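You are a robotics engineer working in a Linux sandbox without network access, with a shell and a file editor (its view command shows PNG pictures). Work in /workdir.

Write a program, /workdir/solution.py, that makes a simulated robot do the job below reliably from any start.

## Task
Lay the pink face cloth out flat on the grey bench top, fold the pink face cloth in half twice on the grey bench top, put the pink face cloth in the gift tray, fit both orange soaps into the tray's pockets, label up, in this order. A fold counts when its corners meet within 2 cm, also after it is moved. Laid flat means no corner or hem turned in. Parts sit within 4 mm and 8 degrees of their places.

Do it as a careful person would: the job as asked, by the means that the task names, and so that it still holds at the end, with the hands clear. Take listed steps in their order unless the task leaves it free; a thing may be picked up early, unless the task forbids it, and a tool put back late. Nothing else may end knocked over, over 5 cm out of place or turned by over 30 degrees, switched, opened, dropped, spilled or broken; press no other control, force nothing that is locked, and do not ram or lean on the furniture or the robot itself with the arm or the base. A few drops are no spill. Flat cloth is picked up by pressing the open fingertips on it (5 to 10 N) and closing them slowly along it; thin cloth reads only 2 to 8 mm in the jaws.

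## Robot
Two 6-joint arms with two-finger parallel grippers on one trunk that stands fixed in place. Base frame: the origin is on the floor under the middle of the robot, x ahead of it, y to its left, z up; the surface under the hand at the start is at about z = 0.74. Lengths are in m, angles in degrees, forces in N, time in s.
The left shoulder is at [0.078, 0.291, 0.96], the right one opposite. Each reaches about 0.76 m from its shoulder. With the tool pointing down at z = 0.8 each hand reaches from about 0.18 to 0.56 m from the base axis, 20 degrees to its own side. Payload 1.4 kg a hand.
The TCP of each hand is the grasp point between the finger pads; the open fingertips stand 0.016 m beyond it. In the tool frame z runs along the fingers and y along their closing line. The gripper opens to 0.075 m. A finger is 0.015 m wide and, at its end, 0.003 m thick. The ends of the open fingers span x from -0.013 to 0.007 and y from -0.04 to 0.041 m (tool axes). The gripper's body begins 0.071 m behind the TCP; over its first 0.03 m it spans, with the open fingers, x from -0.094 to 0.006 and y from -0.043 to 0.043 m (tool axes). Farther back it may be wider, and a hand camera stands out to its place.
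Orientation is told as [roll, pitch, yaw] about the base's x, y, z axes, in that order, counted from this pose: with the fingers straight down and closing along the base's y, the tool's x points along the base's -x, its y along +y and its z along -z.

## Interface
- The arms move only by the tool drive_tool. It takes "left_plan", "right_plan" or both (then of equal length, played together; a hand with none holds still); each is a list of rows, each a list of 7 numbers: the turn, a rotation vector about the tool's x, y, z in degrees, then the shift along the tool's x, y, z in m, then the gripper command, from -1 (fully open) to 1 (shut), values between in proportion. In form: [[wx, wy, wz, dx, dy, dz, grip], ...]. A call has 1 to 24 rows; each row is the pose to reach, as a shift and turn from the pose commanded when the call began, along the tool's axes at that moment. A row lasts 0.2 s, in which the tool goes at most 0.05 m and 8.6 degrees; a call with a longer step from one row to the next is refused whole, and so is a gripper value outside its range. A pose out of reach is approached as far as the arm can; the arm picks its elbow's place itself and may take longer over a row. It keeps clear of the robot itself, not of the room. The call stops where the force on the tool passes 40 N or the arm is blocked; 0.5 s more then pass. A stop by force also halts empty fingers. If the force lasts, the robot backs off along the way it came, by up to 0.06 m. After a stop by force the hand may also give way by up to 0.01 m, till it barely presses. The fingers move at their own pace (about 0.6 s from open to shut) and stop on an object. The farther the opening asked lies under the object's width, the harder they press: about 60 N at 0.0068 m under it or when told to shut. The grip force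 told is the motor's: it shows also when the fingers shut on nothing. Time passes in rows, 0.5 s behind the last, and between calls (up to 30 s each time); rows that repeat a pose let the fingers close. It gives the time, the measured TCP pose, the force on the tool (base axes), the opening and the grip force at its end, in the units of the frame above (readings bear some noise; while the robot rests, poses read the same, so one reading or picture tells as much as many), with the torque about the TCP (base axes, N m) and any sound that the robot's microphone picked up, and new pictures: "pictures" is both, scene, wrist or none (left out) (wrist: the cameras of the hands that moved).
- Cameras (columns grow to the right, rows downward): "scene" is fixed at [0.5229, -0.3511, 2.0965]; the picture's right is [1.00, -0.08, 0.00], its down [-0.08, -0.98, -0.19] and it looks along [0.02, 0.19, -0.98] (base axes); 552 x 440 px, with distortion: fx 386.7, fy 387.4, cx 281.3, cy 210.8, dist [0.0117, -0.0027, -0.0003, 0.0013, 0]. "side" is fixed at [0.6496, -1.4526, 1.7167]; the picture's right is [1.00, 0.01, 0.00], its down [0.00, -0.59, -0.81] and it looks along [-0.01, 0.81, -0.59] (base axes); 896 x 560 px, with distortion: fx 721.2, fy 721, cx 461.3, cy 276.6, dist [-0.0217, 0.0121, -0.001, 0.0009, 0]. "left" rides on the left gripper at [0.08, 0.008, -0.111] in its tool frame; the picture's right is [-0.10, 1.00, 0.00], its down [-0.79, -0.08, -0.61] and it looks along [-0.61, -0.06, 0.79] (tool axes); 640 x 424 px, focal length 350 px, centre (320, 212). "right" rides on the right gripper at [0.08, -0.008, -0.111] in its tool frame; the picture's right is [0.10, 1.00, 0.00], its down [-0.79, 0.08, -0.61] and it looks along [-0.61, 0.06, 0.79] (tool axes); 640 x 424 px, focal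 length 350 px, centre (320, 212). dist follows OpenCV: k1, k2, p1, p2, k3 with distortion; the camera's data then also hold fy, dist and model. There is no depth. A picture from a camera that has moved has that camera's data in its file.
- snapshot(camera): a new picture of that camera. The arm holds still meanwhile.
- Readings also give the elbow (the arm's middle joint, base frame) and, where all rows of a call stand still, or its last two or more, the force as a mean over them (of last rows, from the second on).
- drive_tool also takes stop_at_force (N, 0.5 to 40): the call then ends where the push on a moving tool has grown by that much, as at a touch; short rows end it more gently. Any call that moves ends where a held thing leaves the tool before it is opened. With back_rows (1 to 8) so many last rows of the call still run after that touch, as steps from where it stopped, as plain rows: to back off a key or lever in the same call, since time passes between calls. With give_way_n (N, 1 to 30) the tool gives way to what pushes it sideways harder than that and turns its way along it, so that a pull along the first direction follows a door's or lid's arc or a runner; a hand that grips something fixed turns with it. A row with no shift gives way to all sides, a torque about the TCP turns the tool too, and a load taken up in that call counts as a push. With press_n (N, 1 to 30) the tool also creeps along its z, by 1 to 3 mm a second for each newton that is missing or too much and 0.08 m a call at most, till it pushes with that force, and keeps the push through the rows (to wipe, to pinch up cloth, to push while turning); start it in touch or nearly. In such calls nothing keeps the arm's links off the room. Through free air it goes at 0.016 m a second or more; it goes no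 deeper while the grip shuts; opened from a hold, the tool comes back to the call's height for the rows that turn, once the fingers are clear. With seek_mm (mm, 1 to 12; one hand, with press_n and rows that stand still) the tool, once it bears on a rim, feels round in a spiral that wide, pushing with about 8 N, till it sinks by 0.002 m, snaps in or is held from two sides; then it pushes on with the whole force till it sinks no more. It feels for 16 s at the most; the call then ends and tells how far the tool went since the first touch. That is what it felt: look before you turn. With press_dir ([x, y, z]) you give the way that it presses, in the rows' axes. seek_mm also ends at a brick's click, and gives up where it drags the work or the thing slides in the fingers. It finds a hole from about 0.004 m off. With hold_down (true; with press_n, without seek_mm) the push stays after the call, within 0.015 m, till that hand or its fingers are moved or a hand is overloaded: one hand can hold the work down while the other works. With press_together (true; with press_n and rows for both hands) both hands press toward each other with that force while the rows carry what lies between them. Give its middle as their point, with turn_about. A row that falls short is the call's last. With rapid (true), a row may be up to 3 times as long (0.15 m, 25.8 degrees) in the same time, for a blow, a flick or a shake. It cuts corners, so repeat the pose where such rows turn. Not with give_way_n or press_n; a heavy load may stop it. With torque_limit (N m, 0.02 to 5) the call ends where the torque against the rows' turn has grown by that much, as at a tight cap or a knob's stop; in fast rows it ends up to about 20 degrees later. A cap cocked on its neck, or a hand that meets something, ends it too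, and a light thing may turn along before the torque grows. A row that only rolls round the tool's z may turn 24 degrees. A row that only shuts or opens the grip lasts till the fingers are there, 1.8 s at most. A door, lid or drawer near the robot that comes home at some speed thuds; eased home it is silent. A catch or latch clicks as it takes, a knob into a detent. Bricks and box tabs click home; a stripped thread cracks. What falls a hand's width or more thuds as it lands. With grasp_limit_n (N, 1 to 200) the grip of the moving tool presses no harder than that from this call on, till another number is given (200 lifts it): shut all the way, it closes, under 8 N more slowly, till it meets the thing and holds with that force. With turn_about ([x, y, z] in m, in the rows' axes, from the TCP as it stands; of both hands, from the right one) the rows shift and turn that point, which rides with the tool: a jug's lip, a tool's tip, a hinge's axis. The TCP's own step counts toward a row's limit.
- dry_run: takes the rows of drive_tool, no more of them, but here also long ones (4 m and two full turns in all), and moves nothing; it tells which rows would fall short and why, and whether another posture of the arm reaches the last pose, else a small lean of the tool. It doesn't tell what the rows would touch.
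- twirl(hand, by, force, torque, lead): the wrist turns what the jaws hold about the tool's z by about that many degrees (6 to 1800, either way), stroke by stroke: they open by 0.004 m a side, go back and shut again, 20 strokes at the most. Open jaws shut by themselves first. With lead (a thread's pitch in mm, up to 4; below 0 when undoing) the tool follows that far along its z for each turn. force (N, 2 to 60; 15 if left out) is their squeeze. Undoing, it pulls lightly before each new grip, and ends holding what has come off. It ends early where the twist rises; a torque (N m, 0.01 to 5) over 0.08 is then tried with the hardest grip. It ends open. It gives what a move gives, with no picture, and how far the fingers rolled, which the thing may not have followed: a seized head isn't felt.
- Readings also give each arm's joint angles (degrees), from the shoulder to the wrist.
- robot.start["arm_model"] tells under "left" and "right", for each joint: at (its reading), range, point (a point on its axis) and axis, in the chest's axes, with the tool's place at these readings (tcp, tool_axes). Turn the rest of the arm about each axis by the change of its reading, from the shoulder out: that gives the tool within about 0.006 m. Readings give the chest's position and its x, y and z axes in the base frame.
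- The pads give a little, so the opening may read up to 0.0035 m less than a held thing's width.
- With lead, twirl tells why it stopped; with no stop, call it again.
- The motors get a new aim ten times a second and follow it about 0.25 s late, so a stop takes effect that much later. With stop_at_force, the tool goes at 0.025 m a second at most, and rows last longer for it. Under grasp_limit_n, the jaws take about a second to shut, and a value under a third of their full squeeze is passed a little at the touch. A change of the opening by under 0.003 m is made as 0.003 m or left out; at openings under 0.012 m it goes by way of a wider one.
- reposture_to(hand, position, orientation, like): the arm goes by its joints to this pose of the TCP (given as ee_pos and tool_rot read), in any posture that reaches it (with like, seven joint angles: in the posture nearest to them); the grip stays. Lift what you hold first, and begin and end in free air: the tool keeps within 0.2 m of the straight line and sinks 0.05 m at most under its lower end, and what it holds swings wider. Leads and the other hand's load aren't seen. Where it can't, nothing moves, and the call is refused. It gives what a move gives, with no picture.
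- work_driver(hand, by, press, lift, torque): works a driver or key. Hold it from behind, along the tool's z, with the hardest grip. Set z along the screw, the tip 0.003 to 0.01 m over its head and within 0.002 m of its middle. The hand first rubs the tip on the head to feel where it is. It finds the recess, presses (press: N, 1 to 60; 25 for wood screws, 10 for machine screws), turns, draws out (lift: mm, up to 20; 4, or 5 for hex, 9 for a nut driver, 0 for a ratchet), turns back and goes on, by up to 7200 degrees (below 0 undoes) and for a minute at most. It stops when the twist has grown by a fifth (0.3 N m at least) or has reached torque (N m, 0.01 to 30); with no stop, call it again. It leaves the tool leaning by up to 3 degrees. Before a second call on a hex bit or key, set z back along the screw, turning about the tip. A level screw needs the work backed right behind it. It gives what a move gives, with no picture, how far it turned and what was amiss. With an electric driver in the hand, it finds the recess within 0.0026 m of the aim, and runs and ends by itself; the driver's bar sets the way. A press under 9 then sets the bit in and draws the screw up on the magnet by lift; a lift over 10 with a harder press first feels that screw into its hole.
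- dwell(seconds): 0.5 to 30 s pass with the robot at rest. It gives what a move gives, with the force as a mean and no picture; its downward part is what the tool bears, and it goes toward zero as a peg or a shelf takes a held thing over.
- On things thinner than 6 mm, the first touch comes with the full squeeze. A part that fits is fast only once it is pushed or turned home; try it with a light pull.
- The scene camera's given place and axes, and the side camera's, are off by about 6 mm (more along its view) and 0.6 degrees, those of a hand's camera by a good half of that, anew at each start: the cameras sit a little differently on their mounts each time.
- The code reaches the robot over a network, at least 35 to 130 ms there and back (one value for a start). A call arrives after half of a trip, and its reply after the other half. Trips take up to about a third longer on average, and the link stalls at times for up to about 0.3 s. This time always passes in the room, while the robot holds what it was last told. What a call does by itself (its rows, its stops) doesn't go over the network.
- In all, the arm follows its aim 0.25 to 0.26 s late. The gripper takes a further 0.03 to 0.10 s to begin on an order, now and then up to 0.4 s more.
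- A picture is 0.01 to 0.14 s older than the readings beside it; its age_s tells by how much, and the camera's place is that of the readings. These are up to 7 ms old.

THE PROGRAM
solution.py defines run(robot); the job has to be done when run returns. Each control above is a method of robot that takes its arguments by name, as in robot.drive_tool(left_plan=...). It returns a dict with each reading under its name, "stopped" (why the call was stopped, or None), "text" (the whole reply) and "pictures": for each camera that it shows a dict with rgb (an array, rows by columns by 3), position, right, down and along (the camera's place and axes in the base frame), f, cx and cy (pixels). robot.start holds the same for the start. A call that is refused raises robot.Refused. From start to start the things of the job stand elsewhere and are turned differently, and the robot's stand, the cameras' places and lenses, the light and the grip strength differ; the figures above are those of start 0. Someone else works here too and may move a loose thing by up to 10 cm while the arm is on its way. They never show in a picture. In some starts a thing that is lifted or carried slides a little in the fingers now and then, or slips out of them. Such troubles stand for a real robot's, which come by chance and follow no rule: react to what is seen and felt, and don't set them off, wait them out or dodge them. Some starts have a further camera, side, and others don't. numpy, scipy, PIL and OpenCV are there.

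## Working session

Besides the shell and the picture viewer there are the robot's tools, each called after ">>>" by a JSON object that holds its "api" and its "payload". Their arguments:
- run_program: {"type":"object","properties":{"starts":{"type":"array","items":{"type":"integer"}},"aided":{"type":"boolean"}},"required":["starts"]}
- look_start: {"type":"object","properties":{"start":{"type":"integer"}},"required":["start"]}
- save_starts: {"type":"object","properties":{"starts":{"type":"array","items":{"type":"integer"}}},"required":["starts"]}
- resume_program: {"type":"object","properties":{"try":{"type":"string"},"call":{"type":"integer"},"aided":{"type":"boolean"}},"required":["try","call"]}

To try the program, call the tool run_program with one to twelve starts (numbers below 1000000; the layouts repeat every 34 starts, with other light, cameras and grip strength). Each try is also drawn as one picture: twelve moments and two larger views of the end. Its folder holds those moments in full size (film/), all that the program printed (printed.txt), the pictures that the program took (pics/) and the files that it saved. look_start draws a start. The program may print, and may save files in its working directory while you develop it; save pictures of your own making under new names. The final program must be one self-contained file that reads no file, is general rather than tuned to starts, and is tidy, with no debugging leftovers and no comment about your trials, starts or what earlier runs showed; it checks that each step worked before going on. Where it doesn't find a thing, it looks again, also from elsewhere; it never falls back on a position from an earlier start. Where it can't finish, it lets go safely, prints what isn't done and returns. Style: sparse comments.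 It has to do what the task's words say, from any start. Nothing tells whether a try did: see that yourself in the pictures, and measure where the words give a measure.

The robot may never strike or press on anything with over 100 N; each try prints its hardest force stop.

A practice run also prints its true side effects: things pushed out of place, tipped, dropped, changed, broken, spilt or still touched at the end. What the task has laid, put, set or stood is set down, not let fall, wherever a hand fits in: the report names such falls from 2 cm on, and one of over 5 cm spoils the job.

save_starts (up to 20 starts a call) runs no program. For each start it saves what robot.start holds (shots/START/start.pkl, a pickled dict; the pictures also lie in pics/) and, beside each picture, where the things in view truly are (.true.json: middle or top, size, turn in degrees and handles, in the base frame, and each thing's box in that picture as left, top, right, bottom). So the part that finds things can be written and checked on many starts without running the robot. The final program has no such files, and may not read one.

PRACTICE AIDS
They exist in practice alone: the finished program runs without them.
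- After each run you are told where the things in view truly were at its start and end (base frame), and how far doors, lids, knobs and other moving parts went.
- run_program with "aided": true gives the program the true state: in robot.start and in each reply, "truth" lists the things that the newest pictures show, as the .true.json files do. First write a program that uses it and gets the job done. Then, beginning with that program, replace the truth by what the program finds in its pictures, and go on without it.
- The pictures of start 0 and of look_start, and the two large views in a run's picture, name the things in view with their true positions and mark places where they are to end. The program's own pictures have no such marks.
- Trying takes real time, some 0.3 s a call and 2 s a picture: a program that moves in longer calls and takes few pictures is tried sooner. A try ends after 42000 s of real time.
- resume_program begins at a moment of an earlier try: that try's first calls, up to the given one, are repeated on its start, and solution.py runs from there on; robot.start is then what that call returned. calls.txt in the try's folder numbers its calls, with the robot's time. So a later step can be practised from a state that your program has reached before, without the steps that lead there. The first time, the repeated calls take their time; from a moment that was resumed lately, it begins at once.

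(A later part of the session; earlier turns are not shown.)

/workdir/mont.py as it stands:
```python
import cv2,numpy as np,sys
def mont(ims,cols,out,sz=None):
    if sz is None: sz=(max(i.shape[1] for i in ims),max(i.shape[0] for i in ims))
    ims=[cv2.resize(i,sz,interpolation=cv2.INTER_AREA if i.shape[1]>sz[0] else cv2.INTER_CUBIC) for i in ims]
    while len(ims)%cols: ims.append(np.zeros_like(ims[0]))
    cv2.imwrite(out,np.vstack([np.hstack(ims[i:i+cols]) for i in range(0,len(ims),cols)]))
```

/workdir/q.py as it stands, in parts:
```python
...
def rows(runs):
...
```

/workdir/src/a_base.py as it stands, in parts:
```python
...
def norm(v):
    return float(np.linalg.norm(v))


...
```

```bash
cd /workdir; cat > j3.py <<'E'
import numpy as np,sys
from q import rows
from scipy.optimize import minimize
np.set_printoptions(suppress=True,precision=1,linewidth=150)
F=[]
for r in ['056','057','058','062','063','068','074','075']+sys.argv[1:]:
    R=[c for c in rows([r]) if 'fold2' in c and c['fold2m']<33]
    f=np.array([c['fold2'] for c in R]); F.append(f-f.mean(0))
    print(r,f.mean(0),np.mean([c['f1'] for c in R],0))
F=np.vstack(F)
S=[c for c in rows(sys.argv[1:]) if 'stow' in c and abs(c['stow']-c['fold2']).max()<22]
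D=np.array([c['stow']-c['fold2'] for c in S]); print('F',F.std(0),'D',D.mean(0),D.std(0))
rng=np.random.default_rng(0); N=40000
e2=rng.multivariate_normal(np.zeros(6),np.cov(F.T),N); e3=rng.multivariate_normal(D.mean(0),np.cov(D.T),N)
def mx(P):
    P=np.concatenate([np.zeros((len(P),1,2)),P.reshape(-1,3,2)],1)
    return np.max([np.linalg.norm(P[:,i]-P[:,j],axis=1) for i in range(4) for j in range(i)],0)
def mean(x): return np.array([-11+x[0],x[1],x[2]-11-x[0],x[3],x[2],x[4]])
def p(x):
    m=mean(x); g=np.maximum(mx(m+e2),mx(m+e2+e3)); return np.mean(1/(1+np.exp((g-20)/0.5)))
r=minimize(lambda x:-p(x),np.zeros(5)+1,method='Powell',options=dict(xtol=0.05,ftol=1e-3)); print('best f2 mean',mean(r.x),-r.fun)
m=mean(r.x); g=np.maximum(mx(m+e2),mx(m+e2+e3)); print([(t,np.mean(g<t).round(2)) for t in (18,20,22,25)])
E
python3 j3.py 077
```

```text
056 [-9.3  4.1 -9.5  6.5  3.2  5.8] [ -4.5 -10.6   2.1 -13.6]
057 [-11.2   1.  -10.2   5.    1.8   7.3] [ -1.7 -12.3   2.2 -14. ]
058 [-13.5  -0.2 -12.4   1.5  -1.3  10.7] [  0.7 -14.3   8.5 -18.2]
062 [-12.1  -1.  -10.7   2.    0.2   7.1] [  1.1 -12.7   8.1 -17.8]
063 [-11.4   1.8 -11.9   5.2   0.6   8.4] [ -0.8 -11.8   5.2 -15.2]
068 [-11.7  -2.8 -10.8   1.7   1.5   9.8] [  2.2 -12.4   8.2 -15.2]
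074 [-8.2 -4.9 -8.6 -0.5  4.9  0.3] [  4.   -8.5   2.3 -11.3]
075 [-11.5  -2.1 -10.    0.1   2.2   3.4] [  1.  -12.8   4.2 -12.5]
077 [-10.1  -2.   -9.2   0.2   2.5   3.2] [  0.8 -11.2   2.1 -11.7]
F [3.7 5.  3.5 5.3 5.6 5.4] D [ 0.7  0.1 -1.5 -1.2  0.2 -8.5] [3.2 2.5 4.  3.1 4.2 2.1]
best f2 mean [-12.   -1.3 -10.7  -0.5  -0.7   4.5] 0.6846651327201025
[(18, np.float64(0.48)), (20, np.float64(0.69)), (22, np.float64(0.84)), (25, np.float64(0.95))]
```

```bash
cd /workdir; for f in v/e_cloth_072.py v/e_cloth_075.py src/e_cloth.py; do echo == $f; grep -n "short = \|ends\[hand\] = marks\|(0.13[0-9]*, 0.1\|(0.12[0-9]*, 0.1\|end = spot.at + \|(0.13[0-9]*,)" $f | cut -c1-170; done; cat src/a_base.py | wc -l; wc -l src/*.py | head -12
```

```text
== v/e_cloth_072.py
582:            short = grip @ u + 0.0035 + 0.004 * SIGN[hand]
584:            ends[hand] = marks[hand] - short * u + (grip @ v - 0.015) * v
589:                         ([(0.062, 0.075), (0.04, 0.068)], 0.04, 0.9, (0.1285, 0.1385), (1.3, 0.25, 0)),
590:                         ([(0.04, 0.068)], 0.03, 0.95, (0.128, 0.1365), (1.2, 0.25, 0)),
591:                         ([(0.022, 0.055), (0.015, 0.044)], 0.02, 0.95, (0.123, 0.1285), (0.6, 0.5, 0)),
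592:                         ([(0.012, 0.04)], 0.02, 0.95, (0.1225, 0.1275), (1.3, 0.25, 0.42))])
622:        end = spot.at + ((end + edge - 2 * spot.at) @ v + 0.004) * crease + (0.55 * drift + 0.001) * u
628:                         ([(0.042, 0.088), (0.022, 0.07)], 0.04, 0.2, (0.136,), (0.9, 0, 0)),
629:                         ([(0.011, 0.053)], 0.02, 0.2, (0.132,), (1.0, 0, 0))])
== v/e_cloth_075.py
583:            short = grip @ u + 0.0052 + 0.0068 * SIGN[hand]
585:            ends[hand] = marks[hand] - short * u + (grip @ v - 0.018) * v
590:                         ([(0.062, 0.075), (0.04, 0.068)], 0.04, 0.9, (0.1307, 0.138), (1.3, 0.25, 0)),
591:                         ([(0.04, 0.068)], 0.03, 0.95, (0.1302, 0.136), (1.2, 0.25, 0)),
592:                         ([(0.022, 0.055), (0.015, 0.044)], 0.02, 0.95, (0.1252, 0.128), (0.6, 0.5, 0)),
593:                         ([(0.012, 0.04)], 0.02, 0.95, (0.1247, 0.127), (1.3, 0.25, 0.42))])
623:        end = spot.at + ((end + edge - 2 * spot.at) @ v + 0.0025) * crease + (0.55 * drift + 0.002) * u
629:                         ([(0.042, 0.088), (0.022, 0.07)], 0.04, 0.2, (0.1352,), (0.9, 0, 0)),
630:                         ([(0.011, 0.053)], 0.02, 0.2, (0.1312,), (1.0, 0, 0))])
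== src/e_cloth.py
562:            short = grip @ u + 0.0052 + 0.0068 * SIGN[hand]
564:            ends[hand] = marks[hand] - short * u + (grip @ v - 0.016) * v
569:                         ([(0.062, 0.075), (0.04, 0.068)], 0.04, 0.9, (0.1307, 0.138), (1.3, 0.25, 0)),
570:                         ([(0.04, 0.068)], 0.03, 0.95, (0.1302, 0.136), (1.2, 0.25, 0)),
571:                         ([(0.022, 0.055), (0.015, 0.044)], 0.02, 0.95, (0.1252, 0.128), (0.6, 0.5, 0)),
572:                         ([(0.012, 0.04)], 0.02, 0.95, (0.1247, 0.127), (1.3, 0.25, 0.42))])
602:        end = spot.at + ((end + edge - 2 * spot.at) @ v + 0.0025) * crease + (0.55 * drift + 0.002) * u
608:                         ([(0.042, 0.088), (0.022, 0.07)], 0.04, 0.2, (0.1352,), (0.9, 0, 0)),
609:                         ([(0.011, 0.053)], 0.02, 0.2, (0.1312,), (1.0, 0, 0))])
204
   204 src/a_base.py
   268 src/b_vision.py
   256 src/c_rig.py
   197 src/d_things.py
   750 src/e_cloth.py
   200 src/f_soap.py
    17 src/g_run.py
    21 src/x10.py
     6 src/x11.py
    38 src/x12.py
    30 src/x13.py
    16 src/x14.py
```

```bash
cd /workdir; cat src/f_soap.py; cat src/g_run.py
```

```text
# ---------------------------------------------------------------- the soaps

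def seat_of(tray, pocket, flip=0, lift=0.0):
    """The pose of a soap in a pocket, or `lift` above that."""
    return carried(tray, (POCKETS[pocket] + UP * (SOAP[2] - POCKET_DEPTH + lift), rz(math.radians(90 + flip))))


def hand_for(soap, held):
    """The hand's pose that puts a soap, `held` so in its frame, at a pose."""
    R = soap[1] @ held[1].T
    return soap[0] - R @ held[0], R


def misfit(soap, tray, pocket):
    """How a soap lies off its seat: the shift in the tray's axes, the yaw and the tilt."""
    p, R = within(seat_of(tray, pocket), soap)
    return p, wrap(bearing(R[:, 0]), 180), math.degrees(math.acos(min(R[2, 2], 1)))


class Soaps:
    def __init__(self, rig):
        self.rig = rig
        self.seated = set()

    def is_placed(self, soap, tray):
        return any(norm(misfit(soap, tray, k)[0][:2]) < 0.04 for k in self.seated)

    def survey(self):
        tray = self.rig.search(find_tray, 'the tray')
        soaps = self.rig.search(lambda view: [s for s in find_soaps(view) if not self.is_placed(s, tray)], 'a soap')
        log('SURVEY', NOW[0], tray[0], round(bearing(tray[1][:, 0])), [s[0] for s in soaps], DBG); DBG.clear()  #DEV
        return tray, soaps

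    def plan(self, soap, tray):
        """Hand, hold, pocket and flip with which the hand reaches both the soap and its seat."""
        def strain(hand, p, R):
            out = np.r_[unit(p[:2] - base_of(hand)[:2]), 0]
            if not reaches(hand, p, R):
                return math.inf
            return 5 * sum(not reaches(hand, p + k * out + z * UP, R)
                           for k, z in ((-0.01, -0.01), (-0.025, 0), (0.015, 0.02), (0.03, 0.04)))

        plans = []
        for hand, yaw, pitch in itertools.product(HANDS, (90, -90, 0, 180), range(-36, 41, 4)):
            R = tool(yaw, pitch)
            held = within((-TIP * R[:, 2] + 0.009 * abs(R[2, 0]) * UP, R), (np.zeros(3), np.eye(3)))
            cost = 0.6 * abs(pitch) + 6 * (yaw % 180 == 0) + strain(hand, *hand_for(soap, held))
            for pocket, flip in itertools.product({0, 1} - self.seated, (0, 180)) if cost < math.inf else ():
                plans.append((cost + strain(hand, *hand_for(seat_of(tray, pocket, flip), held)),
                              hand, held, pocket, flip))
        plans = [p for p in plans if p[0] < math.inf]
        return min(plans, key=lambda p: p[0])[1:] if plans else None

    def reach(self, hand, soap, held, lift=0.0):
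        p, R = hand_for(soap, held)
        end = tips(p, R)
        return leaning(hand, end[:2], end[2] - BENCH + lift, R)

    def bring(self, hand, pose, step=0.012, within=0.001):
        """Go to a pose with care and take a picture there."""
        done = self.rig.move({hand: [(*pose, None)]}, step=step, hold=1)
        self.rig.settle([hand], within, 3)
        self.rig.stay([hand], pictures='wrist')
        dev_show(self.rig, hand, 'bring')  #DEV
        return done

    def look_for(self, hand, soap, tray):
        """The soap nearest to where one is expected, as the hand's camera sees it, or None."""
        view, xy = self.rig.hand_view(hand), soap[0][:2]
        rough = sorted(find_soaps(view, xy - 0.17, xy + 0.17, soap[0][2]), key=lambda s: norm(s[0] - soap[0]))
        for guess in rough + [soap]:
            found = sight_soap(view, guess)
            log('  soap', guess[0], DBG, None if found is None else dev_pose(found)); DBG.clear()  #DEV
            if found is not None and not self.is_placed(found, tray):
                flip = 180 * (found[1][:, 0] @ soap[1][:, 0] < 0)
                return found[0], found[1] @ rz(math.radians(flip))
        return None

    def take(self, hand, soap, held, tray):
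        """Grip a soap and lift it; returns how it then lies in the hand and where it lay, or None."""
        rig = self.rig
        size = 2 * abs(held[1][1]) @ SOAP
        rig.travel({hand: self.reach(hand, soap, held, 0.11)}, size + 0.018,
                   then={hand: [(*self.reach(hand, soap, held, 0.075), None)]}, hold=1, pictures='wrist')
        for look in range(4):
            seen = self.look_for(hand, soap, tray)
            if seen is None:
                return None
            soap, moved = seen, norm(seen[0] - soap[0])
            if look and moved < 0.008:
                break
            self.bring(hand, self.reach(hand, soap, held, 0.06 if moved > 0.06 else 0.026), 0.02, 0.002)
        self.bring(hand, self.reach(hand, soap, held), 0.008, 0.002)
        log('  at soap', dev_pose(within(rig.pose(hand), sight_soap(rig.hand_view(hand), soap) or soap)), 'want', dev_pose(held), DBG); DBG.clear()  #DEV
        rig.grip([hand], 0.0, hold=3, grasp_limit_n=20)
        dev_show(rig, hand, 'grip')  #DEV
        if abs(rig.width(hand) - size) > 0.006:
            return None
        rig.move({hand: [(*self.reach(hand, soap, held, 0.056), None)]}, step=0.014, hold=1, pictures='wrist')
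        held = self.in_hand(hand, rig.hand_view(hand), held)
        return held and (held, soap)

    def in_hand(self, hand, view, held):
        """How the soap now lies in the hand; None if it is gone."""
        if self.rig.width(hand) < 0.03:
            return None
        pose = self.rig.pose(hand)
        seen = sight_soap(view, carried(pose, held), 0.005)
        log('  held', None if seen is None else dev_pose(within(pose, seen)), DBG); DBG.clear()  #DEV
        return held if seen is None else within(pose, seen)

    def take_stock(self, hand, held, tray):
        """How the soap lies in the hand and where the tray is, by the last picture; None if either is lost."""
        view = self.rig.hand_view(hand)
        held = self.in_hand(hand, view, held)
        if held is None:
            return None
        view.hide(points_of(carried(self.rig.pose(hand), held), CUBE * (SOAP + 0.001)))
        tray = sight_tray(view, tray)
        log('  tray', None if tray is None else dev_pose(tray), DBG); DBG.clear()  #DEV
        return tray and (held, tray)

    def set_in(self, hand, held, tray, pocket, flip):
        """Steer the held soap over the pocket by sight and circle it in; returns the tray's pose, or None."""
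        rig = self.rig

        def at(xy, height):
            p, R = seat_of(tray, pocket, flip, POCKET_DEPTH + height)
            return self.reach(hand, (p + np.r_[xy, 0], R), held)

        if not rig.travel({hand: at((0, 0), 0.037)}, hold=1, pictures='wrist'):
            return None
        looks, pushes, pushed = 0, 0, False
        while pushes < 6 and looks < 8:
            stock = self.take_stock(hand, held, tray)
            if stock is None:
                return None
            held, tray = stock
            soap = carried(rig.pose(hand), held)
            off, yaw, tilt = misfit(soap, tray, pocket)
            log(f'  MISFIT {off * 1000} {yaw:.1f} {tilt:.1f} | {dev_misfit()}')  #DEV
            bias = 0.002 * bool(pushes) * heading(120 * pushes)
            looks += 1
            if pushed and off[2] < POCKET_DEPTH - 0.0028 and abs(off[:2]).max() < 0.0035:
                rig.grip([hand], rig.width(hand) + 0.009, hold=2)
                rig.move({hand: [(*self.reach(hand, soap, held, 0.035), None)]}, step=0.01, hold=1, pictures='wrist')
                return tray
            if pushed:
                rig.move({hand: [(*at(bias, 0.012), None)]}, step=0.01)
                looks, pushes, pushed = 0, pushes + 1, False
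            elif (off[2] < POCKET_DEPTH + 0.01 and abs(yaw) < 2 + 0.5 * looks
                  and norm(soap[0][:2] - seat_of(tray, pocket)[0][:2] - bias) < 0.001 + 0.0004 * looks):
                radii = np.array([0, 2, 3, 4, 4, 5, 5, 6, 6, 7, 7, 7, 6, 5, 4, 2, 0]) / 1000
                rig.move({hand: [(*at(bias + r * heading(51 * k), -0.003 - 0.0005 * k), None)
                                 for k, r in enumerate(radii)]}, step=0.007, hold=1, pictures='wrist')
                dev_show(rig, hand, 'lower')  #DEV
                looks, pushed = 0, True
                continue
            self.bring(hand, at(bias, 0.02 if norm(off[:2]) > 0.015 else 0.006))
        return None

    def put_back(self, hand, held, soap):
        rig = self.rig
        rig.rise([hand], 0.09)
        rig.travel({hand: self.reach(hand, soap, held, 0.05)})
        rig.move({hand: [(*self.reach(hand, soap, held, -0.002), None)]}, step=0.01, hold=1)
        rig.grip([hand], rig.width(hand) + 0.015, hold=2)

    def is_seated(self, hand, tray, pocket):
        view = self.rig.hand_view(hand)
        soap, tray = sight_soap(view, seat_of(tray, pocket), 0.004), sight_tray(view, tray)
        if soap is None or tray is None:
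            log('  SEATED?', DBG); DBG.clear()  #DEV
            return False
        off, yaw, tilt = misfit(soap, tray, pocket)
        log(f'  SEATED {off * 1000} {yaw:.1f} {tilt:.1f} | {dev_misfit()}', DBG); DBG.clear()  #DEV
        return abs(off[:2]).max() < 0.004 and off[2] < 0.0025 and abs(yaw) < 6 and tilt < 10

    def move_one(self, soap, tray, hand, held, pocket, flip):
        log('PLAN', hand, dev_pose(held), pocket, flip)  #DEV
        taken = self.take(hand, soap, held, tray)
        if taken:
            tray = self.set_in(hand, taken[0], tray, pocket, flip)
            if tray and self.is_seated(hand, tray, pocket):
                self.seated.add(pocket)
            elif self.rig.width(hand) > 0.03 and self.rig.squeeze(hand) > 3:
                self.put_back(hand, *taken)

    def fill(self):
        for _ in range(8):
            tray, soaps = self.survey()
            for soap in soaps:
                plan = self.plan(soap, tray)
                if plan:
                    self.move_one(soap, tray, *plan)
                    break
            if len(self.seated) == 2:
                return
        raise Failed(f'{2 - len(self.seated)} of the soaps not seated')


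def run(robot):
    rig = Rig(robot)
    cloth, soaps = Cloth(rig), Soaps(rig)
    left = ['folding the cloth and putting it in the tray', 'fitting the soaps']
    try:
        for step in (cloth.finish, soaps.fill):
            step()
            left.pop(0)
    except (Failed, robot.Refused) as why:
        print(f'Not done: {" and ".join(left)} ({why}).')
    try:
        cloth.let_go()
        rig.park()
    except (Failed, robot.Refused) as why:
        print(f'The hands could not be parked ({why}).')
```

```bash
cd /workdir; ls runs/076_start232; cat runs/076_start232/printed.txt; wc -l runs/076_start232/calls.txt; sed -n 185,290p runs/076_start232/calls.txt | cut -c1-150; ls runs/076_start232/pics | grep png | awk -F_ '$1>205' | tr '\n' ' '
```

```text
calls.txt
film
film.png
pics
printed.txt
solution.py
650 runs/076_start232/calls.txt
185 239.7 s drive_tool
186 239.8 s dry_run
187 243.8 s drive_tool
188 243.8 s snapshot
189 244.2 s dry_run
190 248.0 s drive_tool
191 248.0 s dry_run
192 249.8 s drive_tool
193 249.8 s dry_run
194 252.3 s drive_tool
195 252.3 s dry_run
196 253.9 s drive_tool
197 254.7 s drive_tool
198 254.7 s dry_run
199 257.4 s drive_tool
200 257.5 s snapshot
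201 259.3 s dry_run
202 262.6 s drive_tool
203 264.6 s drive_tool
204 265.3 s drive_tool
205 267.1 s drive_tool
206 267.8 s drive_tool
207 270.4 s drive_tool
208 272.7 s drive_tool
209 273.0 s dry_run
210 276.9 s drive_tool
211 277.7 s drive_tool
212 277.8 s dry_run
213 283.1 s drive_tool
214 283.1 s snapshot
215 284.3 s dry_run
216 287.3 s drive_tool
217 289.0 s drive_tool
218 289.8 s drive_tool
219 291.5 s drive_tool
220 292.2 s drive_tool
221 295.0 s drive_tool
222 296.7 s drive_tool
223 297.0 s dry_run
224 301.1 s drive_tool
225 303.7 s drive_tool
226 304.6 s drive_tool
227 305.6 s drive_tool
228 306.5 s drive_tool
229 307.3 s drive_tool
230 309.3 s drive_tool
231 310.4 s drive_tool
232 311.4 s drive_tool
233 312.4 s drive_tool
234 313.7 s drive_tool
235 318.4 s drive_tool
236 319.6 s drive_tool
237 320.6 s drive_tool
238 321.6 s drive_tool
239 322.6 s drive_tool
240 323.3 s drive_tool
241 324.5 s drive_tool
242 325.5 s drive_tool
243 326.4 s drive_tool
244 327.4 s drive_tool
245 328.1 s drive_tool
246 329.4 s drive_tool
247 330.3 s drive_tool
248 331.3 s drive_tool
249 332.2 s drive_tool
250 333.0 s drive_tool
251 337.6 s drive_tool
252 339.1 s drive_tool
253 340.2 s drive_tool
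254 341.1 s drive_tool
255 342.1 s drive_tool
256 343.1 s drive_tool
257 343.8 s drive_tool
258 345.0 s drive_tool
259 346.0 s drive_tool
260 346.9 s drive_tool
261 347.8 s drive_tool
262 349.0 s drive_tool
263 350.0 s drive_tool
264 350.9 s drive_tool
265 351.9 s drive_tool
266 352.6 s drive_tool
267 357.3 s drive_tool
268 358.5 s drive_tool
269 359.4 s drive_tool
270 360.4 s drive_tool
271 361.3 s drive_tool
272 362.3 s drive_tool
273 363.1 s drive_tool
274 364.3 s drive_tool
275 365.2 s drive_tool
276 366.2 s drive_tool
277 367.1 s drive_tool
278 367.9 s drive_tool
279 369.1 s drive_tool
280 369.9 s drive_tool
281 374.5 s drive_tool
282 375.7 s drive_tool
283 376.7 s drive_tool
284 377.6 s drive_tool
285 378.6 s drive_tool
286 379.5 s drive_tool
287 380.3 s drive_tool
288 381.5 s drive_tool
289 382.4 s drive_tool
290 383.5 s drive_tool
209_right.png 216_scene.png 229_scene.png 231_right.png 233_right.png 235_right.png 237_right.png 240_right.png 244_scene.png 246_right.png 248_right.png 250_right.png 252_right.png 254_right.png 260_right.png 265_right.png 266_right.png 272_right.png 277_right.png 282_right.png 283_right.png 290_right.png 294_right.png 299_right.png 300_right.png 307_right.png 312_right.png 314_right.png 315_right.png 322_right.png 327_right.png 328_right.png 333_right.png 339_right.png 344_right.png 349_right.png 354_right.png 355_right.png 360_right.png 369_scene.png 371_right.png 375_right.png 377_right.png 379_right.png 381_right.png 385_right.png 387_right.png 388_right.png 393_right.png 394_right.png 400_right.png 406_right.png 409_right.png 410_right.png 416_right.png 420_right.png 425_right.png 426_right.png 433_right.png 436_right.png 437_right.png 443_right.png 448_right.png 453_right.png 454_right.png 460_right.png 469_scene.png 471_right.png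 476_right.png 478_right.png 480_right.png 482_right.png 485_right.png 489_right.png 490_right.png 496_right.png 498_right.png 503_right.png 507_right.png 508_right.png 513_right.png 518_right.png 524_right.png 525_right.png 531_right.png 536_right.png 538_right.png 539_right.png 545_right.png 551_right.png 554_right.png 555_right.png 561_right.png 566_right.png 571_right.png 572_right.png 579_right.png 588_scene.png 590_right.png 593_right.png 597_right.png 599_right.png 601_right.png 606_right.png 611_right.png 616_right.png 617_right.png 624_right.png 629_right.png 634_right.png 636_right.png 637_right.png 642_right.png 646_right.png 651_right.png 657_right.png 658_right.png 660_right.png 664_scene.png 666_right.png 670_right.png 674_right.png 677_right.png 679_right.png 681_right.png 685_right.png 689_right.png 691_right.png 692_right.png 694_right.png 
```

```bash
cd /workdir; cat mm.py; python3 - <<'E'
import cv2,numpy as np
d='runs/076_start232/pics/'
L=['244_scene','252_right','254_right','260_right','265_right','266_right','272_right','283_right','369_scene','657_right','658_right','664_scene']
ims=[]
for n in L:
    im=cv2.imread(d+n+'.png')
    if 'scene' in n: im=im[130:342,60:380]
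    im=cv2.resize(im,(480,318)); cv2.putText(im,n,(5,18),0,0.6,(0,255,255),2); ims.append(im)
cv2.imwrite('v/m0.png',np.vstack([np.hstack(ims[i:i+4]) for i in range(0,12,4)]))
E
```

```text
import cv2,sys
from mont import mont
ims=[]
for a in sys.argv[2:]:
    run,*ns=a.split(',')
    for n in ns:
        import glob
        f=glob.glob(f'runs/{run}/pics/{n}*.png')[0]; im=cv2.imread(f)
        if 'scene' in f:
            import numpy as np
            h=cv2.cvtColor(im,cv2.COLOR_BGR2LAB)[...,1].astype(int); h=cv2.blur(h.astype(np.float32),(15,15)); y,x=np.unravel_index(h.argmax(),h.shape)
            im=cv2.resize(cv2.getRectSubPix(im,(150,100),(float(x),float(y))),(640,424),interpolation=cv2.INTER_CUBIC)
        elif 'side' not in f: im=im[::-1,::-1].copy()
        cv2.putText(im,run[4:]+' '+n,(3,24),0,0.8,(0,0,255),2); ims.append(im)
mont(ims,int(sys.argv[1]),'v/m0.png',(400,265))
```

View /workdir/v/m0.png

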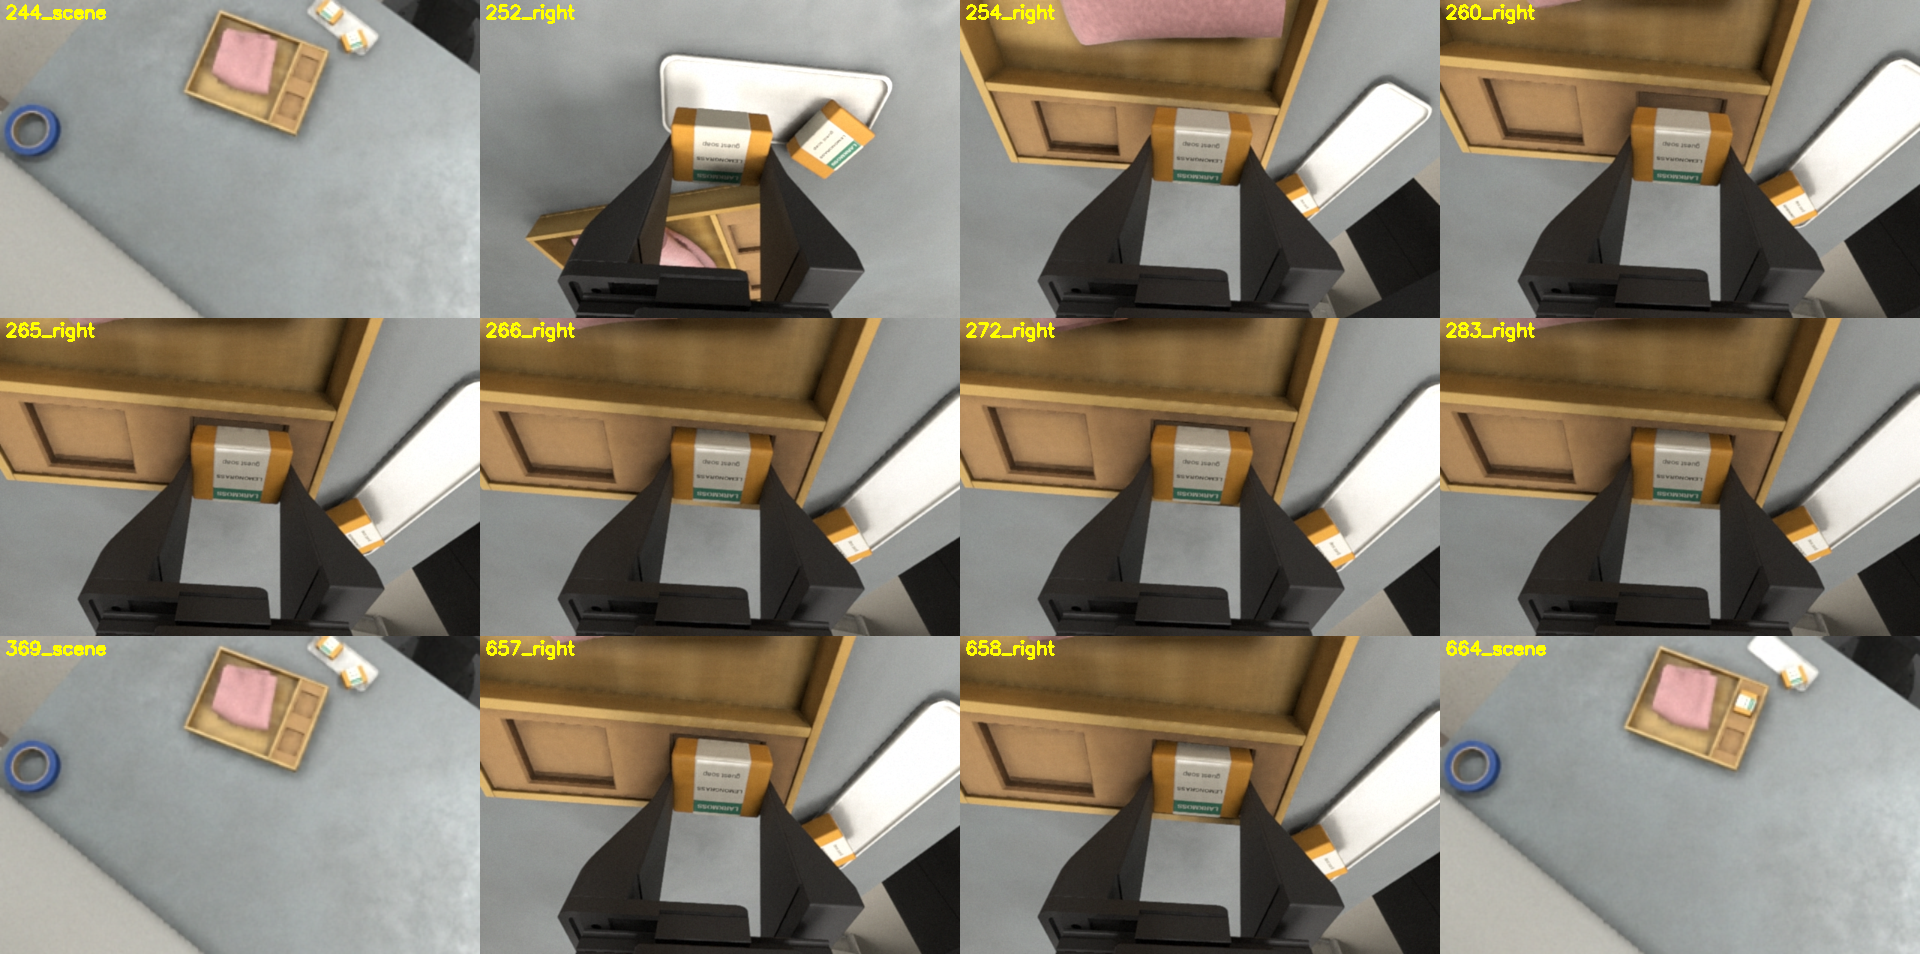

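```bash
cd /workdir; cat src/d_things.py; sed -n 1,110p src/b_vision.py; cat runs/076_start232/pics/266_right.json
```

```text
# ---------------------------------------------------------------- the tray and the soaps

# The tray's frame lies at the middle of its rim, x toward the pockets; a soap's at its centre, x lengthwise.
TRAY = np.array([0.134, 0.103, 0.032])
WALL, DIVIDER = 0.006, 0.069
BED, HALF_BED = np.array([-0.031, 0, -0.027]), 0.097
POCKETS = np.array([[0.1, 0.0462, -0.003], [0.1, -0.0462, -0.003]])
LIP, POCKET_DEPTH = np.array([0.022, 0.0277, 0]), 0.008
SOAP, ROUND, BAND = np.array([0.026, 0.02, 0.01]), 0.0018, 0.0143
CUBE = np.array([[x, y, z] for x in (1, -1) for y in (1, -1) for z in (1, -1)])
BRIGHT, WARM, WOODEN = np.array([[0.4, 0.4, 0.4], [1, 0, -1], [1, 1, -1]])


def level_pose(xy, z, yaw):
    return np.array([xy[0], xy[1], z]), rz(math.radians(yaw))


def points_of(pose, points):
    return pose[0] + np.asarray(points, float) @ pose[1].T


def within(frame, pose):
    """A pose as told in another's frame."""
    return frame[1].T @ (pose[0] - frame[0]), frame[1].T @ pose[1]


def carried(frame, pose):
    return frame[0] + frame[1] @ pose[0], frame[1] @ pose[1]


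def tray_edges():
    """Edges as (start, end, the way across them, the colour that is lost on crossing)."""
    x, y = TRAY[:2] - WALL / 2
    bars = [((-x, y, 0), (x, y, 0)), ((x, y, 0), (x, -y, 0)), ((x, -y, 0), (-x, -y, 0)),
            ((-x, -y, 0), (-x, y, 0)), ((DIVIDER, y, 0), (DIVIDER, -y, 0))]
    edges = []
    for a, b in np.array(bars):
        run = unit(b - a) * WALL
        for out in (np.cross(run, UP), np.cross(UP, run)):
            edges.append((a + run + out / 2, b - run + out / 2, out, WOODEN))
    for pocket, side in itertools.product(POCKETS, ((1, 0, 0), (-1, 0, 0), (0, 1, 0), (0, -1, 0))):
        middle, run = pocket + side * LIP, 0.9 * np.cross(side, UP) * LIP
        edges.append((middle - run, middle + run, -np.array(side), BRIGHT))
    return edges


def soap_edges(eye):
    """The edges of a soap that are seen from `eye`, a point in its frame."""
    x, y, z = np.eye(3)
    core, edges = SOAP - ROUND, []
    faces = [s * axis for axis in (z, y, x) for s in (1, -1)]
    shown = [face @ eye > abs(face) @ SOAP + 0.05 * norm(eye) for face in faces]
    for i, face in enumerate(faces):
        for j, other in enumerate(faces):
            if not shown[i] or face @ other or shown[j] and i > 0:
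                continue
            run, axis = np.cross(face, other), (face + other) * core
            out = unit(face + other) if shown[j] else unit(np.cross(run, eye - axis))
            middle, end = axis + ROUND * out * np.sign(out @ (face + other)), abs(run) @ core
            spans = [(-end, -BAND - 0.001), (BAND + 0.001, end)] if run @ x else [(-end, end)]
            if shown[j]:
                spans = [(0.002 - BAND, BAND - 0.002)] if run @ x else spans
            edges += [(middle + a * run, middle + b * run, other, BRIGHT if shown[j] else WARM) for a, b in spans]
        if shown[i] and not face @ x:
            run = np.cross(face, x) * core
            edges += [(face * SOAP + s * BAND * x - run, face * SOAP + s * BAND * x + run, -s * x, WARM)
                      for s in (1, -1)]
    return edges


def fit_edges(view, edges, pose, doubt, step, blurs):
    """Pull a pose, known to `doubt` (shifts, turns), onto the picture's edges: (share of them found, pose)."""
    rows = [(a + f * (b - a), unit(b - a), unit(out), colour) for a, b, out, colour in edges
            for f in np.linspace(0, 1, int(norm(b - a) / step) + 2)]
    points, tangents, outs, colours = map(np.array, zip(*rows))
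    image = cv2.GaussianBlur(view.rgb / view.grey.astype(np.float32), (0, 0), 0.7)
    prior = np.diag(1 / np.r_[doubt[:3], np.radians(doubt[3:])] ** 2)
    x = np.zeros(6)

    def moved(x):
        return pose[0] + x[:3], turn_of(x[3:]) @ pose[1]

    def project(x, offset=0):
        return view.pixels(points_of(moved(x), points + offset))

    def drops(at, normal, offsets):
        uv = (at[:, None] + offsets[:, None] * normal[:, None]).astype(np.float32)
        gap = (1.2 * normal[:, None]).astype(np.float32)
        before, after = (cv2.remap(image, uv + s * gap, None, cv2.INTER_LINEAR) for s in (-1, 1))
        seen = np.minimum(*(cv2.remap(view.seen, uv + 2 * s * gap, None, cv2.INTER_NEAREST) for s in (-1, 1)))
        return np.maximum(((before - after) * colours[:, None]).sum(-1), 0) * seen, seen

    for blur in blurs:
        at = project(x)
        normal = (project(x, 1e-3 * tangents) - at)[:, ::-1] * [1, -1]
        normal *= np.sign((normal * (project(x, 1e-3 * outs) - at)).sum(1, keepdims=True))
        normal /= np.linalg.norm(normal, axis=1, keepdims=True) + 1e-9
        offsets = np.arange(-2 * blur - 1, 2 * blur + 1.1, 0.5)
        pull = drops(at, normal, offsets)[0] ** 3 * np.exp(-0.5 * (offsets / blur) ** 2)
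        shift = pull @ offsets / (pull.sum(1) + 1e-9)
        weight = np.minimum(np.cbrt(pull.max(1)) / 0.15, 1) ** 2 / (blur ** 2 + 2 * shift ** 2) / 4
        J = np.stack([((project(x + d) - at) * normal).sum(1) / 1e-4 for d in 1e-4 * np.eye(6)], 1)
        x += np.linalg.solve(J.T * weight @ J + prior, J.T @ (weight * shift) * 1.3 - prior @ x)
    drop, seen = drops(project(x), normal, np.zeros(1))
    return float(np.minimum(drop / 0.12, 1).sum() / max(seen.sum(), 0.25 * len(seen))), moved(x)


def fit_tray(view, pose, doubt, blurs=(8, 6, 5, 4, 3, 3, 2, 2, 1.5, 1.5, 1.5)):
    return fit_edges(view, tray_edges(), pose, doubt, 0.003, blurs)


def fit_soap(view, pose, doubt, blurs=(8, 6, 5, 4, 3, 3, 2, 2)):
    for stage in (blurs, (2, 1.5, 1.5, 1.5)):
        edges = soap_edges(pose[1].T @ (view.at - pose[0]))
        if not edges:
            return 0.0, pose
        score, pose = fit_edges(view, edges, pose, doubt, 0.0012, stage)
    return score, pose


def best_of(fits):
    return max(fits, key=lambda fit: fit[0])


def rough_tray(view, low, high, yaws):
    """The place and yaw, but for a half turn, at which the tray's outline best fits the wood in view."""
    patch = Patch(view, low, high, 0.004, BENCH + 0.02)
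    wood, (a, b) = (2 * patch.wood() - 1) * patch.seen * (1 - patch.pink()), TRAY[:2]
    margin = [(s * (a + 0.02), 0, 0.015, b) for s in (1, -1)] + [(0, s * (b + 0.02), a, 0.015) for s in (1, -1)]
    scores = np.array([patch.mean_over(wood, yaw, (0, 0, a, b)) - 0.5 * patch.mean_over(wood, yaw, *margin)
                       for yaw in yaws])
    k, row, column = np.unravel_index(scores.argmax(), scores.shape)
    DBG['rough'] = round(float(scores.max()), 2)  #DEV
    return (patch.xy[row, column], yaws[k]) if scores.max() > 0.2 else None


def find_tray(view, least=0.35):
    """The tray's pose in a fixed camera's picture, or None."""
    rough = rough_tray(view, (0.05, -0.85), (1.0, 0.75), np.arange(0, 180, 5))
    if rough is None:
        return None
    score, pose = best_of(fit_tray(view, level_pose(rough[0], BENCH + TRAY[2], rough[1] + flip),
                                   (0.02, 0.02, 0.005, 0.3, 0.3, 5), (4, 3, 3, 2, 2, 1.5, 1.5))
                          for flip in (0, 180))
    DBG['tray'] = DBG['rough'], score  #DEV
    return pose if score > least else None


def sight_tray(view, guess, least=0.62):
    """The tray's full pose in a hand camera's picture, or None."""
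    doubt = (0.02, 0.02, 0.012, 4, 4, 5)
    fits = [fit_tray(view, guess, doubt)]
    if fits[0][0] < 0.85:
        rough = rough_tray(view, guess[0][:2] - 0.3, guess[0][:2] + 0.3,
                           bearing(guess[1][:, 0]) + np.arange(-30, 31, 5))
        for dx, dy in [(0, 0), (1, 0), (-1, 0), (0, 1), (0, -1), (1, 1), (1, -1), (-1, 1), (-1, -1)] if rough else []:
            start = level_pose(rough[0] + 0.011 * np.array([dx, dy]), BENCH + TRAY[2], rough[1])
            fits.append(fit_tray(view, start, doubt, (14, 12, 10, 8, 8, 6, 6, 5, 4, 3, 3, 2, 2, 1.5, 1.5)))
    score, pose = best_of(fits)
    DBG['tray'] = [round(f[0], 2) for f in fits]  #DEV
    return pose if score > least else None


def sight_soap(view, guess, spread=0.008):
    """The full pose of a soap that lies about at `guess`, or None."""
    doubt = (0.01, 0.01, 0.008, 4, 4, 10)
    offsets = [(0, 0, 0), (1, 0, 0), (-1, 0, 0), (0, 1, 0), (0, -1, 0), (0, 0, 1), (0, 0, -1)]
    fits = [fit_soap(view, (guess[0] + spread * np.array(offset), guess[1]), doubt) for offset in offsets]
    score, pose = best_of(fits)
    DBG['soap'] = [round(f[0], 2) for f in fits]  #DEV
    return pose if score > 0.6 else None


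def find_soaps(view, low=(0.1, -0.7), high=(0.78, 0.6), z=BENCH + 0.014):
    """Rough poses of the soaps that lie label up, the clearest first."""
    patch = Patch(view, low, high, 0.002, z + SOAP[2])
    orange = ramp(patch.red + patch.yellow, 0, 0.9) * patch.seen
    green = ramp(patch.red, 0, -0.4) * (patch.yellow > -0.02) * patch.seen
    middle, half, yaws, scores = (SOAP[0] + BAND) / 2, (SOAP[0] - BAND) / 2, np.arange(0, 180, 10), []
    for yaw in yaws:
        ends = np.minimum(*(patch.mean_over(orange, yaw, (s * middle, 0, half, SOAP[1])) for s in (1, -1)))
        band = patch.mean_over(orange, yaw, (0, 0, BAND - 0.003, SOAP[1]))
        stripe = np.maximum(*(patch.mean_over(green, yaw, (0, s * 0.015, 0.012, 0.005)) for s in (1, -1)))
        scores.append(np.maximum(ends - band, 0) * (0.25 + ramp(stripe, 0.02, 0.3)))
    scores = np.array(scores)
    best, found = scores.max(0), []
    while best.max() > max(0.08, 0.25 * scores.max()) and len(found) < 2:
        spot = np.unravel_index(best.argmax(), best.shape)
        DBG.setdefault('soaps', []).append(round(float(best.max()), 2))  #DEV
        found.append(level_pose(patch.xy[spot], z, yaws[scores[:, spot[0], spot[1]].argmax()]))
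        best[np.linalg.norm(patch.xy - patch.xy[spot], axis=2) < 0.055] = 0
    DBG.setdefault('soaps', []).append(round(float(best.max()), 2))  #DEV
    return found


DBG = {}  #DEV
# ---------------------------------------------------------------- pictures

# Corners of a finger in the tool frame, y counted outward from its pad.
FINGER = np.array([[0.008, 0, 0.016], [0.008, 0.003, 0.016], [-0.013, 0, 0.016], [-0.013, 0.003, 0.016],
                   [0.007, 0.025, -0.05], [0.007, -0.001, -0.05], [-0.05, -0.001, -0.05],
                   [-0.04, 0.028, -0.05], [0.007, 0.025, -0.075]])
HOUSING = np.array([[x, y, z] for x in (0.006, -0.09) for y in (-0.046, 0.046) for z in (-0.056, -0.1)])


class View:
    """A picture with its camera, and its colours as measured against the grey bench."""

    def __init__(self, picture):
        self.rgb = np.asarray(picture['rgb'], np.float32)
        self.at = np.array(picture['position'], float)
        u, _, vt = np.linalg.svd([picture['right'], picture['down'], picture['along']])
        self.axes = u @ vt
        self.K = np.array([[picture['f'], 0, picture['cx']],
                           [0, picture.get('fy') or picture['f'], picture['cy']], [0, 0, 1.0]])
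        self.dist = np.array(np.zeros(5) if picture.get('dist') is None else picture['dist'], float)
        self.seen = np.ones(self.rgb.shape[:2], np.uint8)
        self.grey = None

    def pixels(self, points):
        c = (np.asarray(points, float) - self.at) @ self.axes.T
        depth = np.maximum(c[..., 2], 1e-3)
        x, y = c[..., 0] / depth, c[..., 1] / depth
        k1, k2, p1, p2, k3 = self.dist
        r2 = np.minimum(x * x + y * y, 2.0)
        g = 1 + r2 * (k1 + r2 * (k2 + r2 * k3))
        x, y = x * g + 2 * p1 * x * y + p2 * (r2 + 2 * x * x), y * g + p1 * (r2 + 2 * y * y) + 2 * p2 * x * y
        return np.stack([self.K[0, 0] * x + self.K[0, 2], self.K[1, 1] * y + self.K[1, 2]], -1)

    def hide(self, points):
        hull = cv2.convexHull(self.pixels(points).astype(np.int32))
        cv2.fillConvexPoly(self.seen, hull, 0)
        cv2.polylines(self.seen, [hull], True, 0, 4)

    def hide_gripper(self, p, R, width):
        for part in [HOUSING] + [(FINGER + [0, width / 2, 0]) * [1, s, 1] for s in (1, -1)]:
            self.hide(p + part @ R.T)

    def hide_pink(self):
        r, g, b = cv2.split(cv2.blur(self.rgb, (5, 5)) / self.grey)
        pink = (r > 1.1 * g) & (g - b < 0.03 * g + 0.4 * (r - g))
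        pink = cv2.morphologyEx(pink.astype(np.uint8), cv2.MORPH_OPEN, np.ones((7, 7), np.uint8))
        self.seen[cv2.dilate(pink, np.ones((9, 9), np.uint8)) > 0] = 0

    def mount_error(self, p, R, width):
        """How far the camera sits from its given place, in tool axes, going by the fingertips."""
        ends = p + np.array([[0.007, s * (width / 2 + 0.0016), TIP] for s in (1, -1)]) @ R.T
        grey = cv2.GaussianBlur(self.rgb.mean(2), (0, 0), 0.8)
        found = []
        for u, v in self.pixels(ends).astype(int):
            window = grey[v - 30:v + 40, u - 32:u + 33]
            dark, bright = np.percentile(window, (4, 60))
            labels = cv2.connectedComponents((window < (dark + bright) / 2).astype(np.uint8))[1]
            rows, columns = np.nonzero(labels == np.bincount(labels[-1], minlength=2)[1:].argmax() + 1)
            if bright < 1.6 * dark or not len(rows) or rows.min() < 3:
                return None
            end = columns[rows < rows.min() + 3]
            if np.ptp(end) > 14:
                return None
            found.append([u - 32 + end.mean(), v - 30 + rows.min() - 0.5])
        fit = least_squares(lambda d: (self.pixels(ends - R @ d) - found).ravel(), np.zeros(3), x_scale=0.001)
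        return fit.x if abs(fit.fun).max() < 4 and norm(fit.x) < 0.015 else None

    def balance(self, region=None):
        """Take the commonest nearly colourless tone as the bench's grey."""
        rgb = cv2.blur(self.rgb, (5, 5))
        use = (self.seen > 0) if region is None else region
        px = rgb[use & (rgb.max(2) < 250) & (rgb.min(2) > 45)][::3]
        ab = np.log(px[:, [0, 2]] / px[:, 1:2])
        plain = (ab[:, 0] < 0.12) & (abs(ab[:, 1] + 0.03) < 0.18) & (ab[:, 0] > -0.22)
        self.grey = np.median(px[plain], 0) if plain.sum() > 200 else np.full(3, 160.0)


class Patch:
    """A view redrawn from straight above on a level plane; columns run along x, rows along y."""

    def __init__(self, view, low, high, res, z=BENCH + 0.003):
        self.low, self.res = np.array(low, float), res
        xs, ys = np.meshgrid(np.arange(low[0], high[0], res), np.arange(low[1], high[1], res))
        uv = view.pixels(np.stack([xs, ys, np.full_like(xs, z)], -1)).astype(np.float32)
        rgb = cv2.remap(view.rgb, uv, None, cv2.INTER_LINEAR, borderMode=cv2.BORDER_REPLICATE)
        self.seen = cv2.remap(view.seen, uv, None, cv2.INTER_NEAREST) > 0
        self.xy = np.stack([xs, ys], -1)
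        rgb = cv2.GaussianBlur(rgb, (0, 0), 0.8)
        self.glare = rgb[..., 0] > 249
        rgb = rgb * (view.grey[1] / view.grey)
        self.light = rgb[..., 1] / view.grey[1]
        self.red = (rgb[..., 0] - rgb[..., 1]) / (rgb[..., 1] + 12)
        self.yellow = (rgb[..., 1] - rgb[..., 2]) / (rgb[..., 1] + 12)
        self.rgb = rgb  #DEV

    def place(self, px):
        return self.low + np.asarray(px, float) * self.res

    def pink(self):
        level = np.where(self.yellow < 0.03 + 0.4 * self.red, self.red, 0).astype(np.float32)
        size = int(0.03 / self.res) | 1
        smooth = cv2.blur(level, (size // 5 | 1, size // 5 | 1))
        peak = cv2.dilate(smooth, np.ones((size, size), np.uint8))
        # The cloth is the first thing to be overexposed, and then loses its colour.
        mask = (level > np.clip(0.5 * peak, 0.06, 0.17)) | (self.glare & (self.yellow < 0.09))
        mask &= self.seen & (self.light > 0.2)
        return cv2.morphologyEx(mask.astype(np.uint8), cv2.MORPH_OPEN, np.ones((3, 3), np.uint8))

    def wood(self):
        return ramp(self.yellow, 0.08, 0.18) * ramp(self.red, -0.08, -0.02) * self.seen
{"position": [0.5054, -0.2133, 0.9015], "right": [-0.9405, -0.334, -0.0614], "down": [-0.3014, 0.7377, 0.6041], "along": [-0.1565, 0.5867, -0.7946], "f": 349.6, "cx": 320.0, "cy": 212.0, "age_s": 0.045}
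```

```bash
cd /workdir; sed -n 1,120p src/c_rig.py; grep -l "def load\|def pic" *.py | head; sed -n 1,25p sv.py
```

```text
# ---------------------------------------------------------------- motion

class Arm:
    """What one arm was told, what it is meant to do, and how it lags."""

    def __init__(self, pose, width):
        self.sent = self.goal = pose
        self.width = width
        self.adrift = False
        self.side = np.zeros(6)
        self.lead = np.array([-FRICTION, FRICTION])
        self.mounts = []
        self.grey = None


class Rig:
    """Moves the hands through absolute poses, leading each joint by its friction."""

    def __init__(self, robot):
        self.robot = robot
        self.reply = robot.start
        self.scene = None, None
        self.has_side = 'side' in self.reply.get('pictures', {})
        self.arms = {h: Arm(self.pose(h), 0.0 if self.squeeze(h) > 3 else self.width(h)) for h in HANDS}
        for hand in HANDS:
            if hand in self.reply.get('pictures', {}):
                self.hand_view(hand)

    def pose(self, hand):
        R = Rot.from_euler('xyz', self.reply[hand + '_tool_rot'], degrees=True).as_matrix() @ DOWN
        return np.array(self.reply[hand + '_ee_pos'], float), R

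    def width(self, hand):
        return self.reply[hand + '_width']

    def squeeze(self, hand):
        return self.reply[hand + '_finger_force']

    def aims(self, hand, poses, push):
        arm = self.arms[hand]
        before, aims = inverse(hand, *arm.goal), []
        for p, R, width in poses:
            q = inverse(hand, p, R)
            if q is not None and before is not None:
                arm.side = np.clip(arm.side + (q - before) / math.radians(0.25), -1, 1)
                lead = arm.lead.mean(0) + arm.side * (arm.lead[1] - arm.lead[0]) / 2
                if push:
                    lead = lead - push * forward(hand, q)[2][2] / STIFFNESS
                p, R, _ = forward(hand, q + lead)
            aims.append((p, R, width))
            before = q
        return aims

    @staticmethod
    def subdivide(starts, paths, step, degrees):
        rows, now = {h: [] for h in paths}, dict(starts)
        for stops in zip(*paths.values()):
            legs, count = {}, 1
            for hand, stop in zip(paths, stops):
                p0, R0, w0 = now[hand]
                now[hand] = p, R, w = [old if new is None else new for old, new in zip(now[hand], stop)]
                legs[hand] = p0, R0, w0, p - p0, turn_between(R0, R), w - w0
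                count = max(count, math.ceil(norm(p - p0) / step - 1e-6),
                            math.ceil(math.degrees(norm(legs[hand][4])) / degrees - 1e-6))
            for hand, (p0, R0, w0, dp, dr, dw) in legs.items():
                rows[hand] += [(p0 + f * dp, R0 @ turn_of(f * dr), w0 + f * dw)
                               for f in np.arange(1, count + 1) / count]
        return rows

    def plans(self, rows):
        plans = {}
        for hand, poses in rows.items():
            (p0, R0), before = self.arms[hand].sent, np.zeros(3)
            plan = plans[hand + '_plan'] = []
            for p, R, width in poses:
                turn = np.degrees(turn_between(R0, R))
                before = min((turn, turn - 360 * unit(turn)), key=lambda t: norm(t - before))
                plan.append(np.r_[before, R0.T @ (p - p0), np.clip(round(1 - 2 * width / SPAN, 4), -1, 1)].tolist())
        return plans

    def feasible(self, rows):
        sparse = {h: r[::-math.ceil(len(r) / 24)][::-1] for h, r in rows.items()}
        text = self.robot.dry_run(**self.plans(sparse))['text']
        if 'fall short' in text: log('  | DRY', text[:200])  #DEV
        return 'fall short' not in text

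    def move(self, paths, step=0.03, push=0.0, hold=0, check=False, pictures=None, **options):
        """Play paths of (position, orientation, opening), None keeping a value; True if not cut short."""
        arms = {h: self.arms[h] for h in paths}
        sides = {h: a.side for h, a in arms.items()}
        pace = 3 if options.get('rapid') else 1
        poses = self.subdivide({h: (*a.goal, a.width) for h, a in arms.items()}, paths, step, 7.5 * pace)
        aims = {h: self.aims(h, poses[h], push) for h in arms}
        rows = self.subdivide({h: (*a.sent, a.width) for h, a in arms.items()}, aims, 0.049 * pace, 8.4 * pace)
        if check and not self.feasible(rows):
            for hand, arm in arms.items():
                arm.side = sides[hand]
            return False
        rows = {h: r + r[-1:] * hold for h, r in rows.items()}
        left = len(next(iter(rows.values())))
        while left:
            done = min(left, 24)
            extra = {'pictures': pictures} if pictures and done == left else {}
            self.reply = self.robot.drive_tool(**self.plans({h: r[:done] for h, r in rows.items()}),
                                               **options, **extra)
            dev_reply(self.reply)  #DEV
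            short = re.findall(r'out of reach.*?row (\d+).*?short by ([\d.]+) m', self.reply['text'])
            if short:
                done = min(int(row) for row, _ in short)
            for hand, arm in arms.items():
                *arm.sent, arm.width = rows[hand][done - 1]
                arm.adrift |= bool(short)
            if self.reply['stopped'] or any(float(by) > 0.003 for _, by in short):
                for hand, arm in arms.items():
                    arm.goal, arm.side = self.pose(hand), np.zeros(6)
                    if self.reply['stopped']:
                        arm.sent = arm.goal
                return False
            rows, left = {h: r[done:] for h, r in rows.items()}, left - done
        for hand, arm in arms.items():
an5.py
an9.py
cd.py
f1v.py
ld.py
ps.py
r22.py
t8.py
t_scene.py
import sys,glob,cv2,json,re,numpy as np
from mont import mont
for f in ('a_base','b_vision'): exec(open(f'src/{f}.py').read())
run=sys.argv[1]; c=eval(sys.argv[2]); r=float(sys.argv[3]); ims=[]
for a in sys.argv[4:]:
    n,k=a.split(':')
    for f in sorted(glob.glob(f'runs/{run}_start{n}/pics/{k}*_side.png')):
        if '000_' in f: continue
        cam=json.load(open(f'runs/{run}_start{n}/pics/000_side.json')); im=cv2.imread(f); cam['rgb']=im; v=View(cam)
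        u=v.pixels(np.array(c)); s=r*cam['f']/norm(v.at-c); M=np.array([[150/s,0,150-150/s*u[0]],[0,150/s,150-150/s*u[1]]])
        im=cv2.warpAffine(im,M,(300,300),flags=cv2.INTER_CUBIC); cv2.putText(im,n+':'+f.split('/')[-1][:3],(5,20),0,0.6,(0,0,255),2); ims.append(im)
mont(ims,6,'v/m0.png'); print(len(ims))
```

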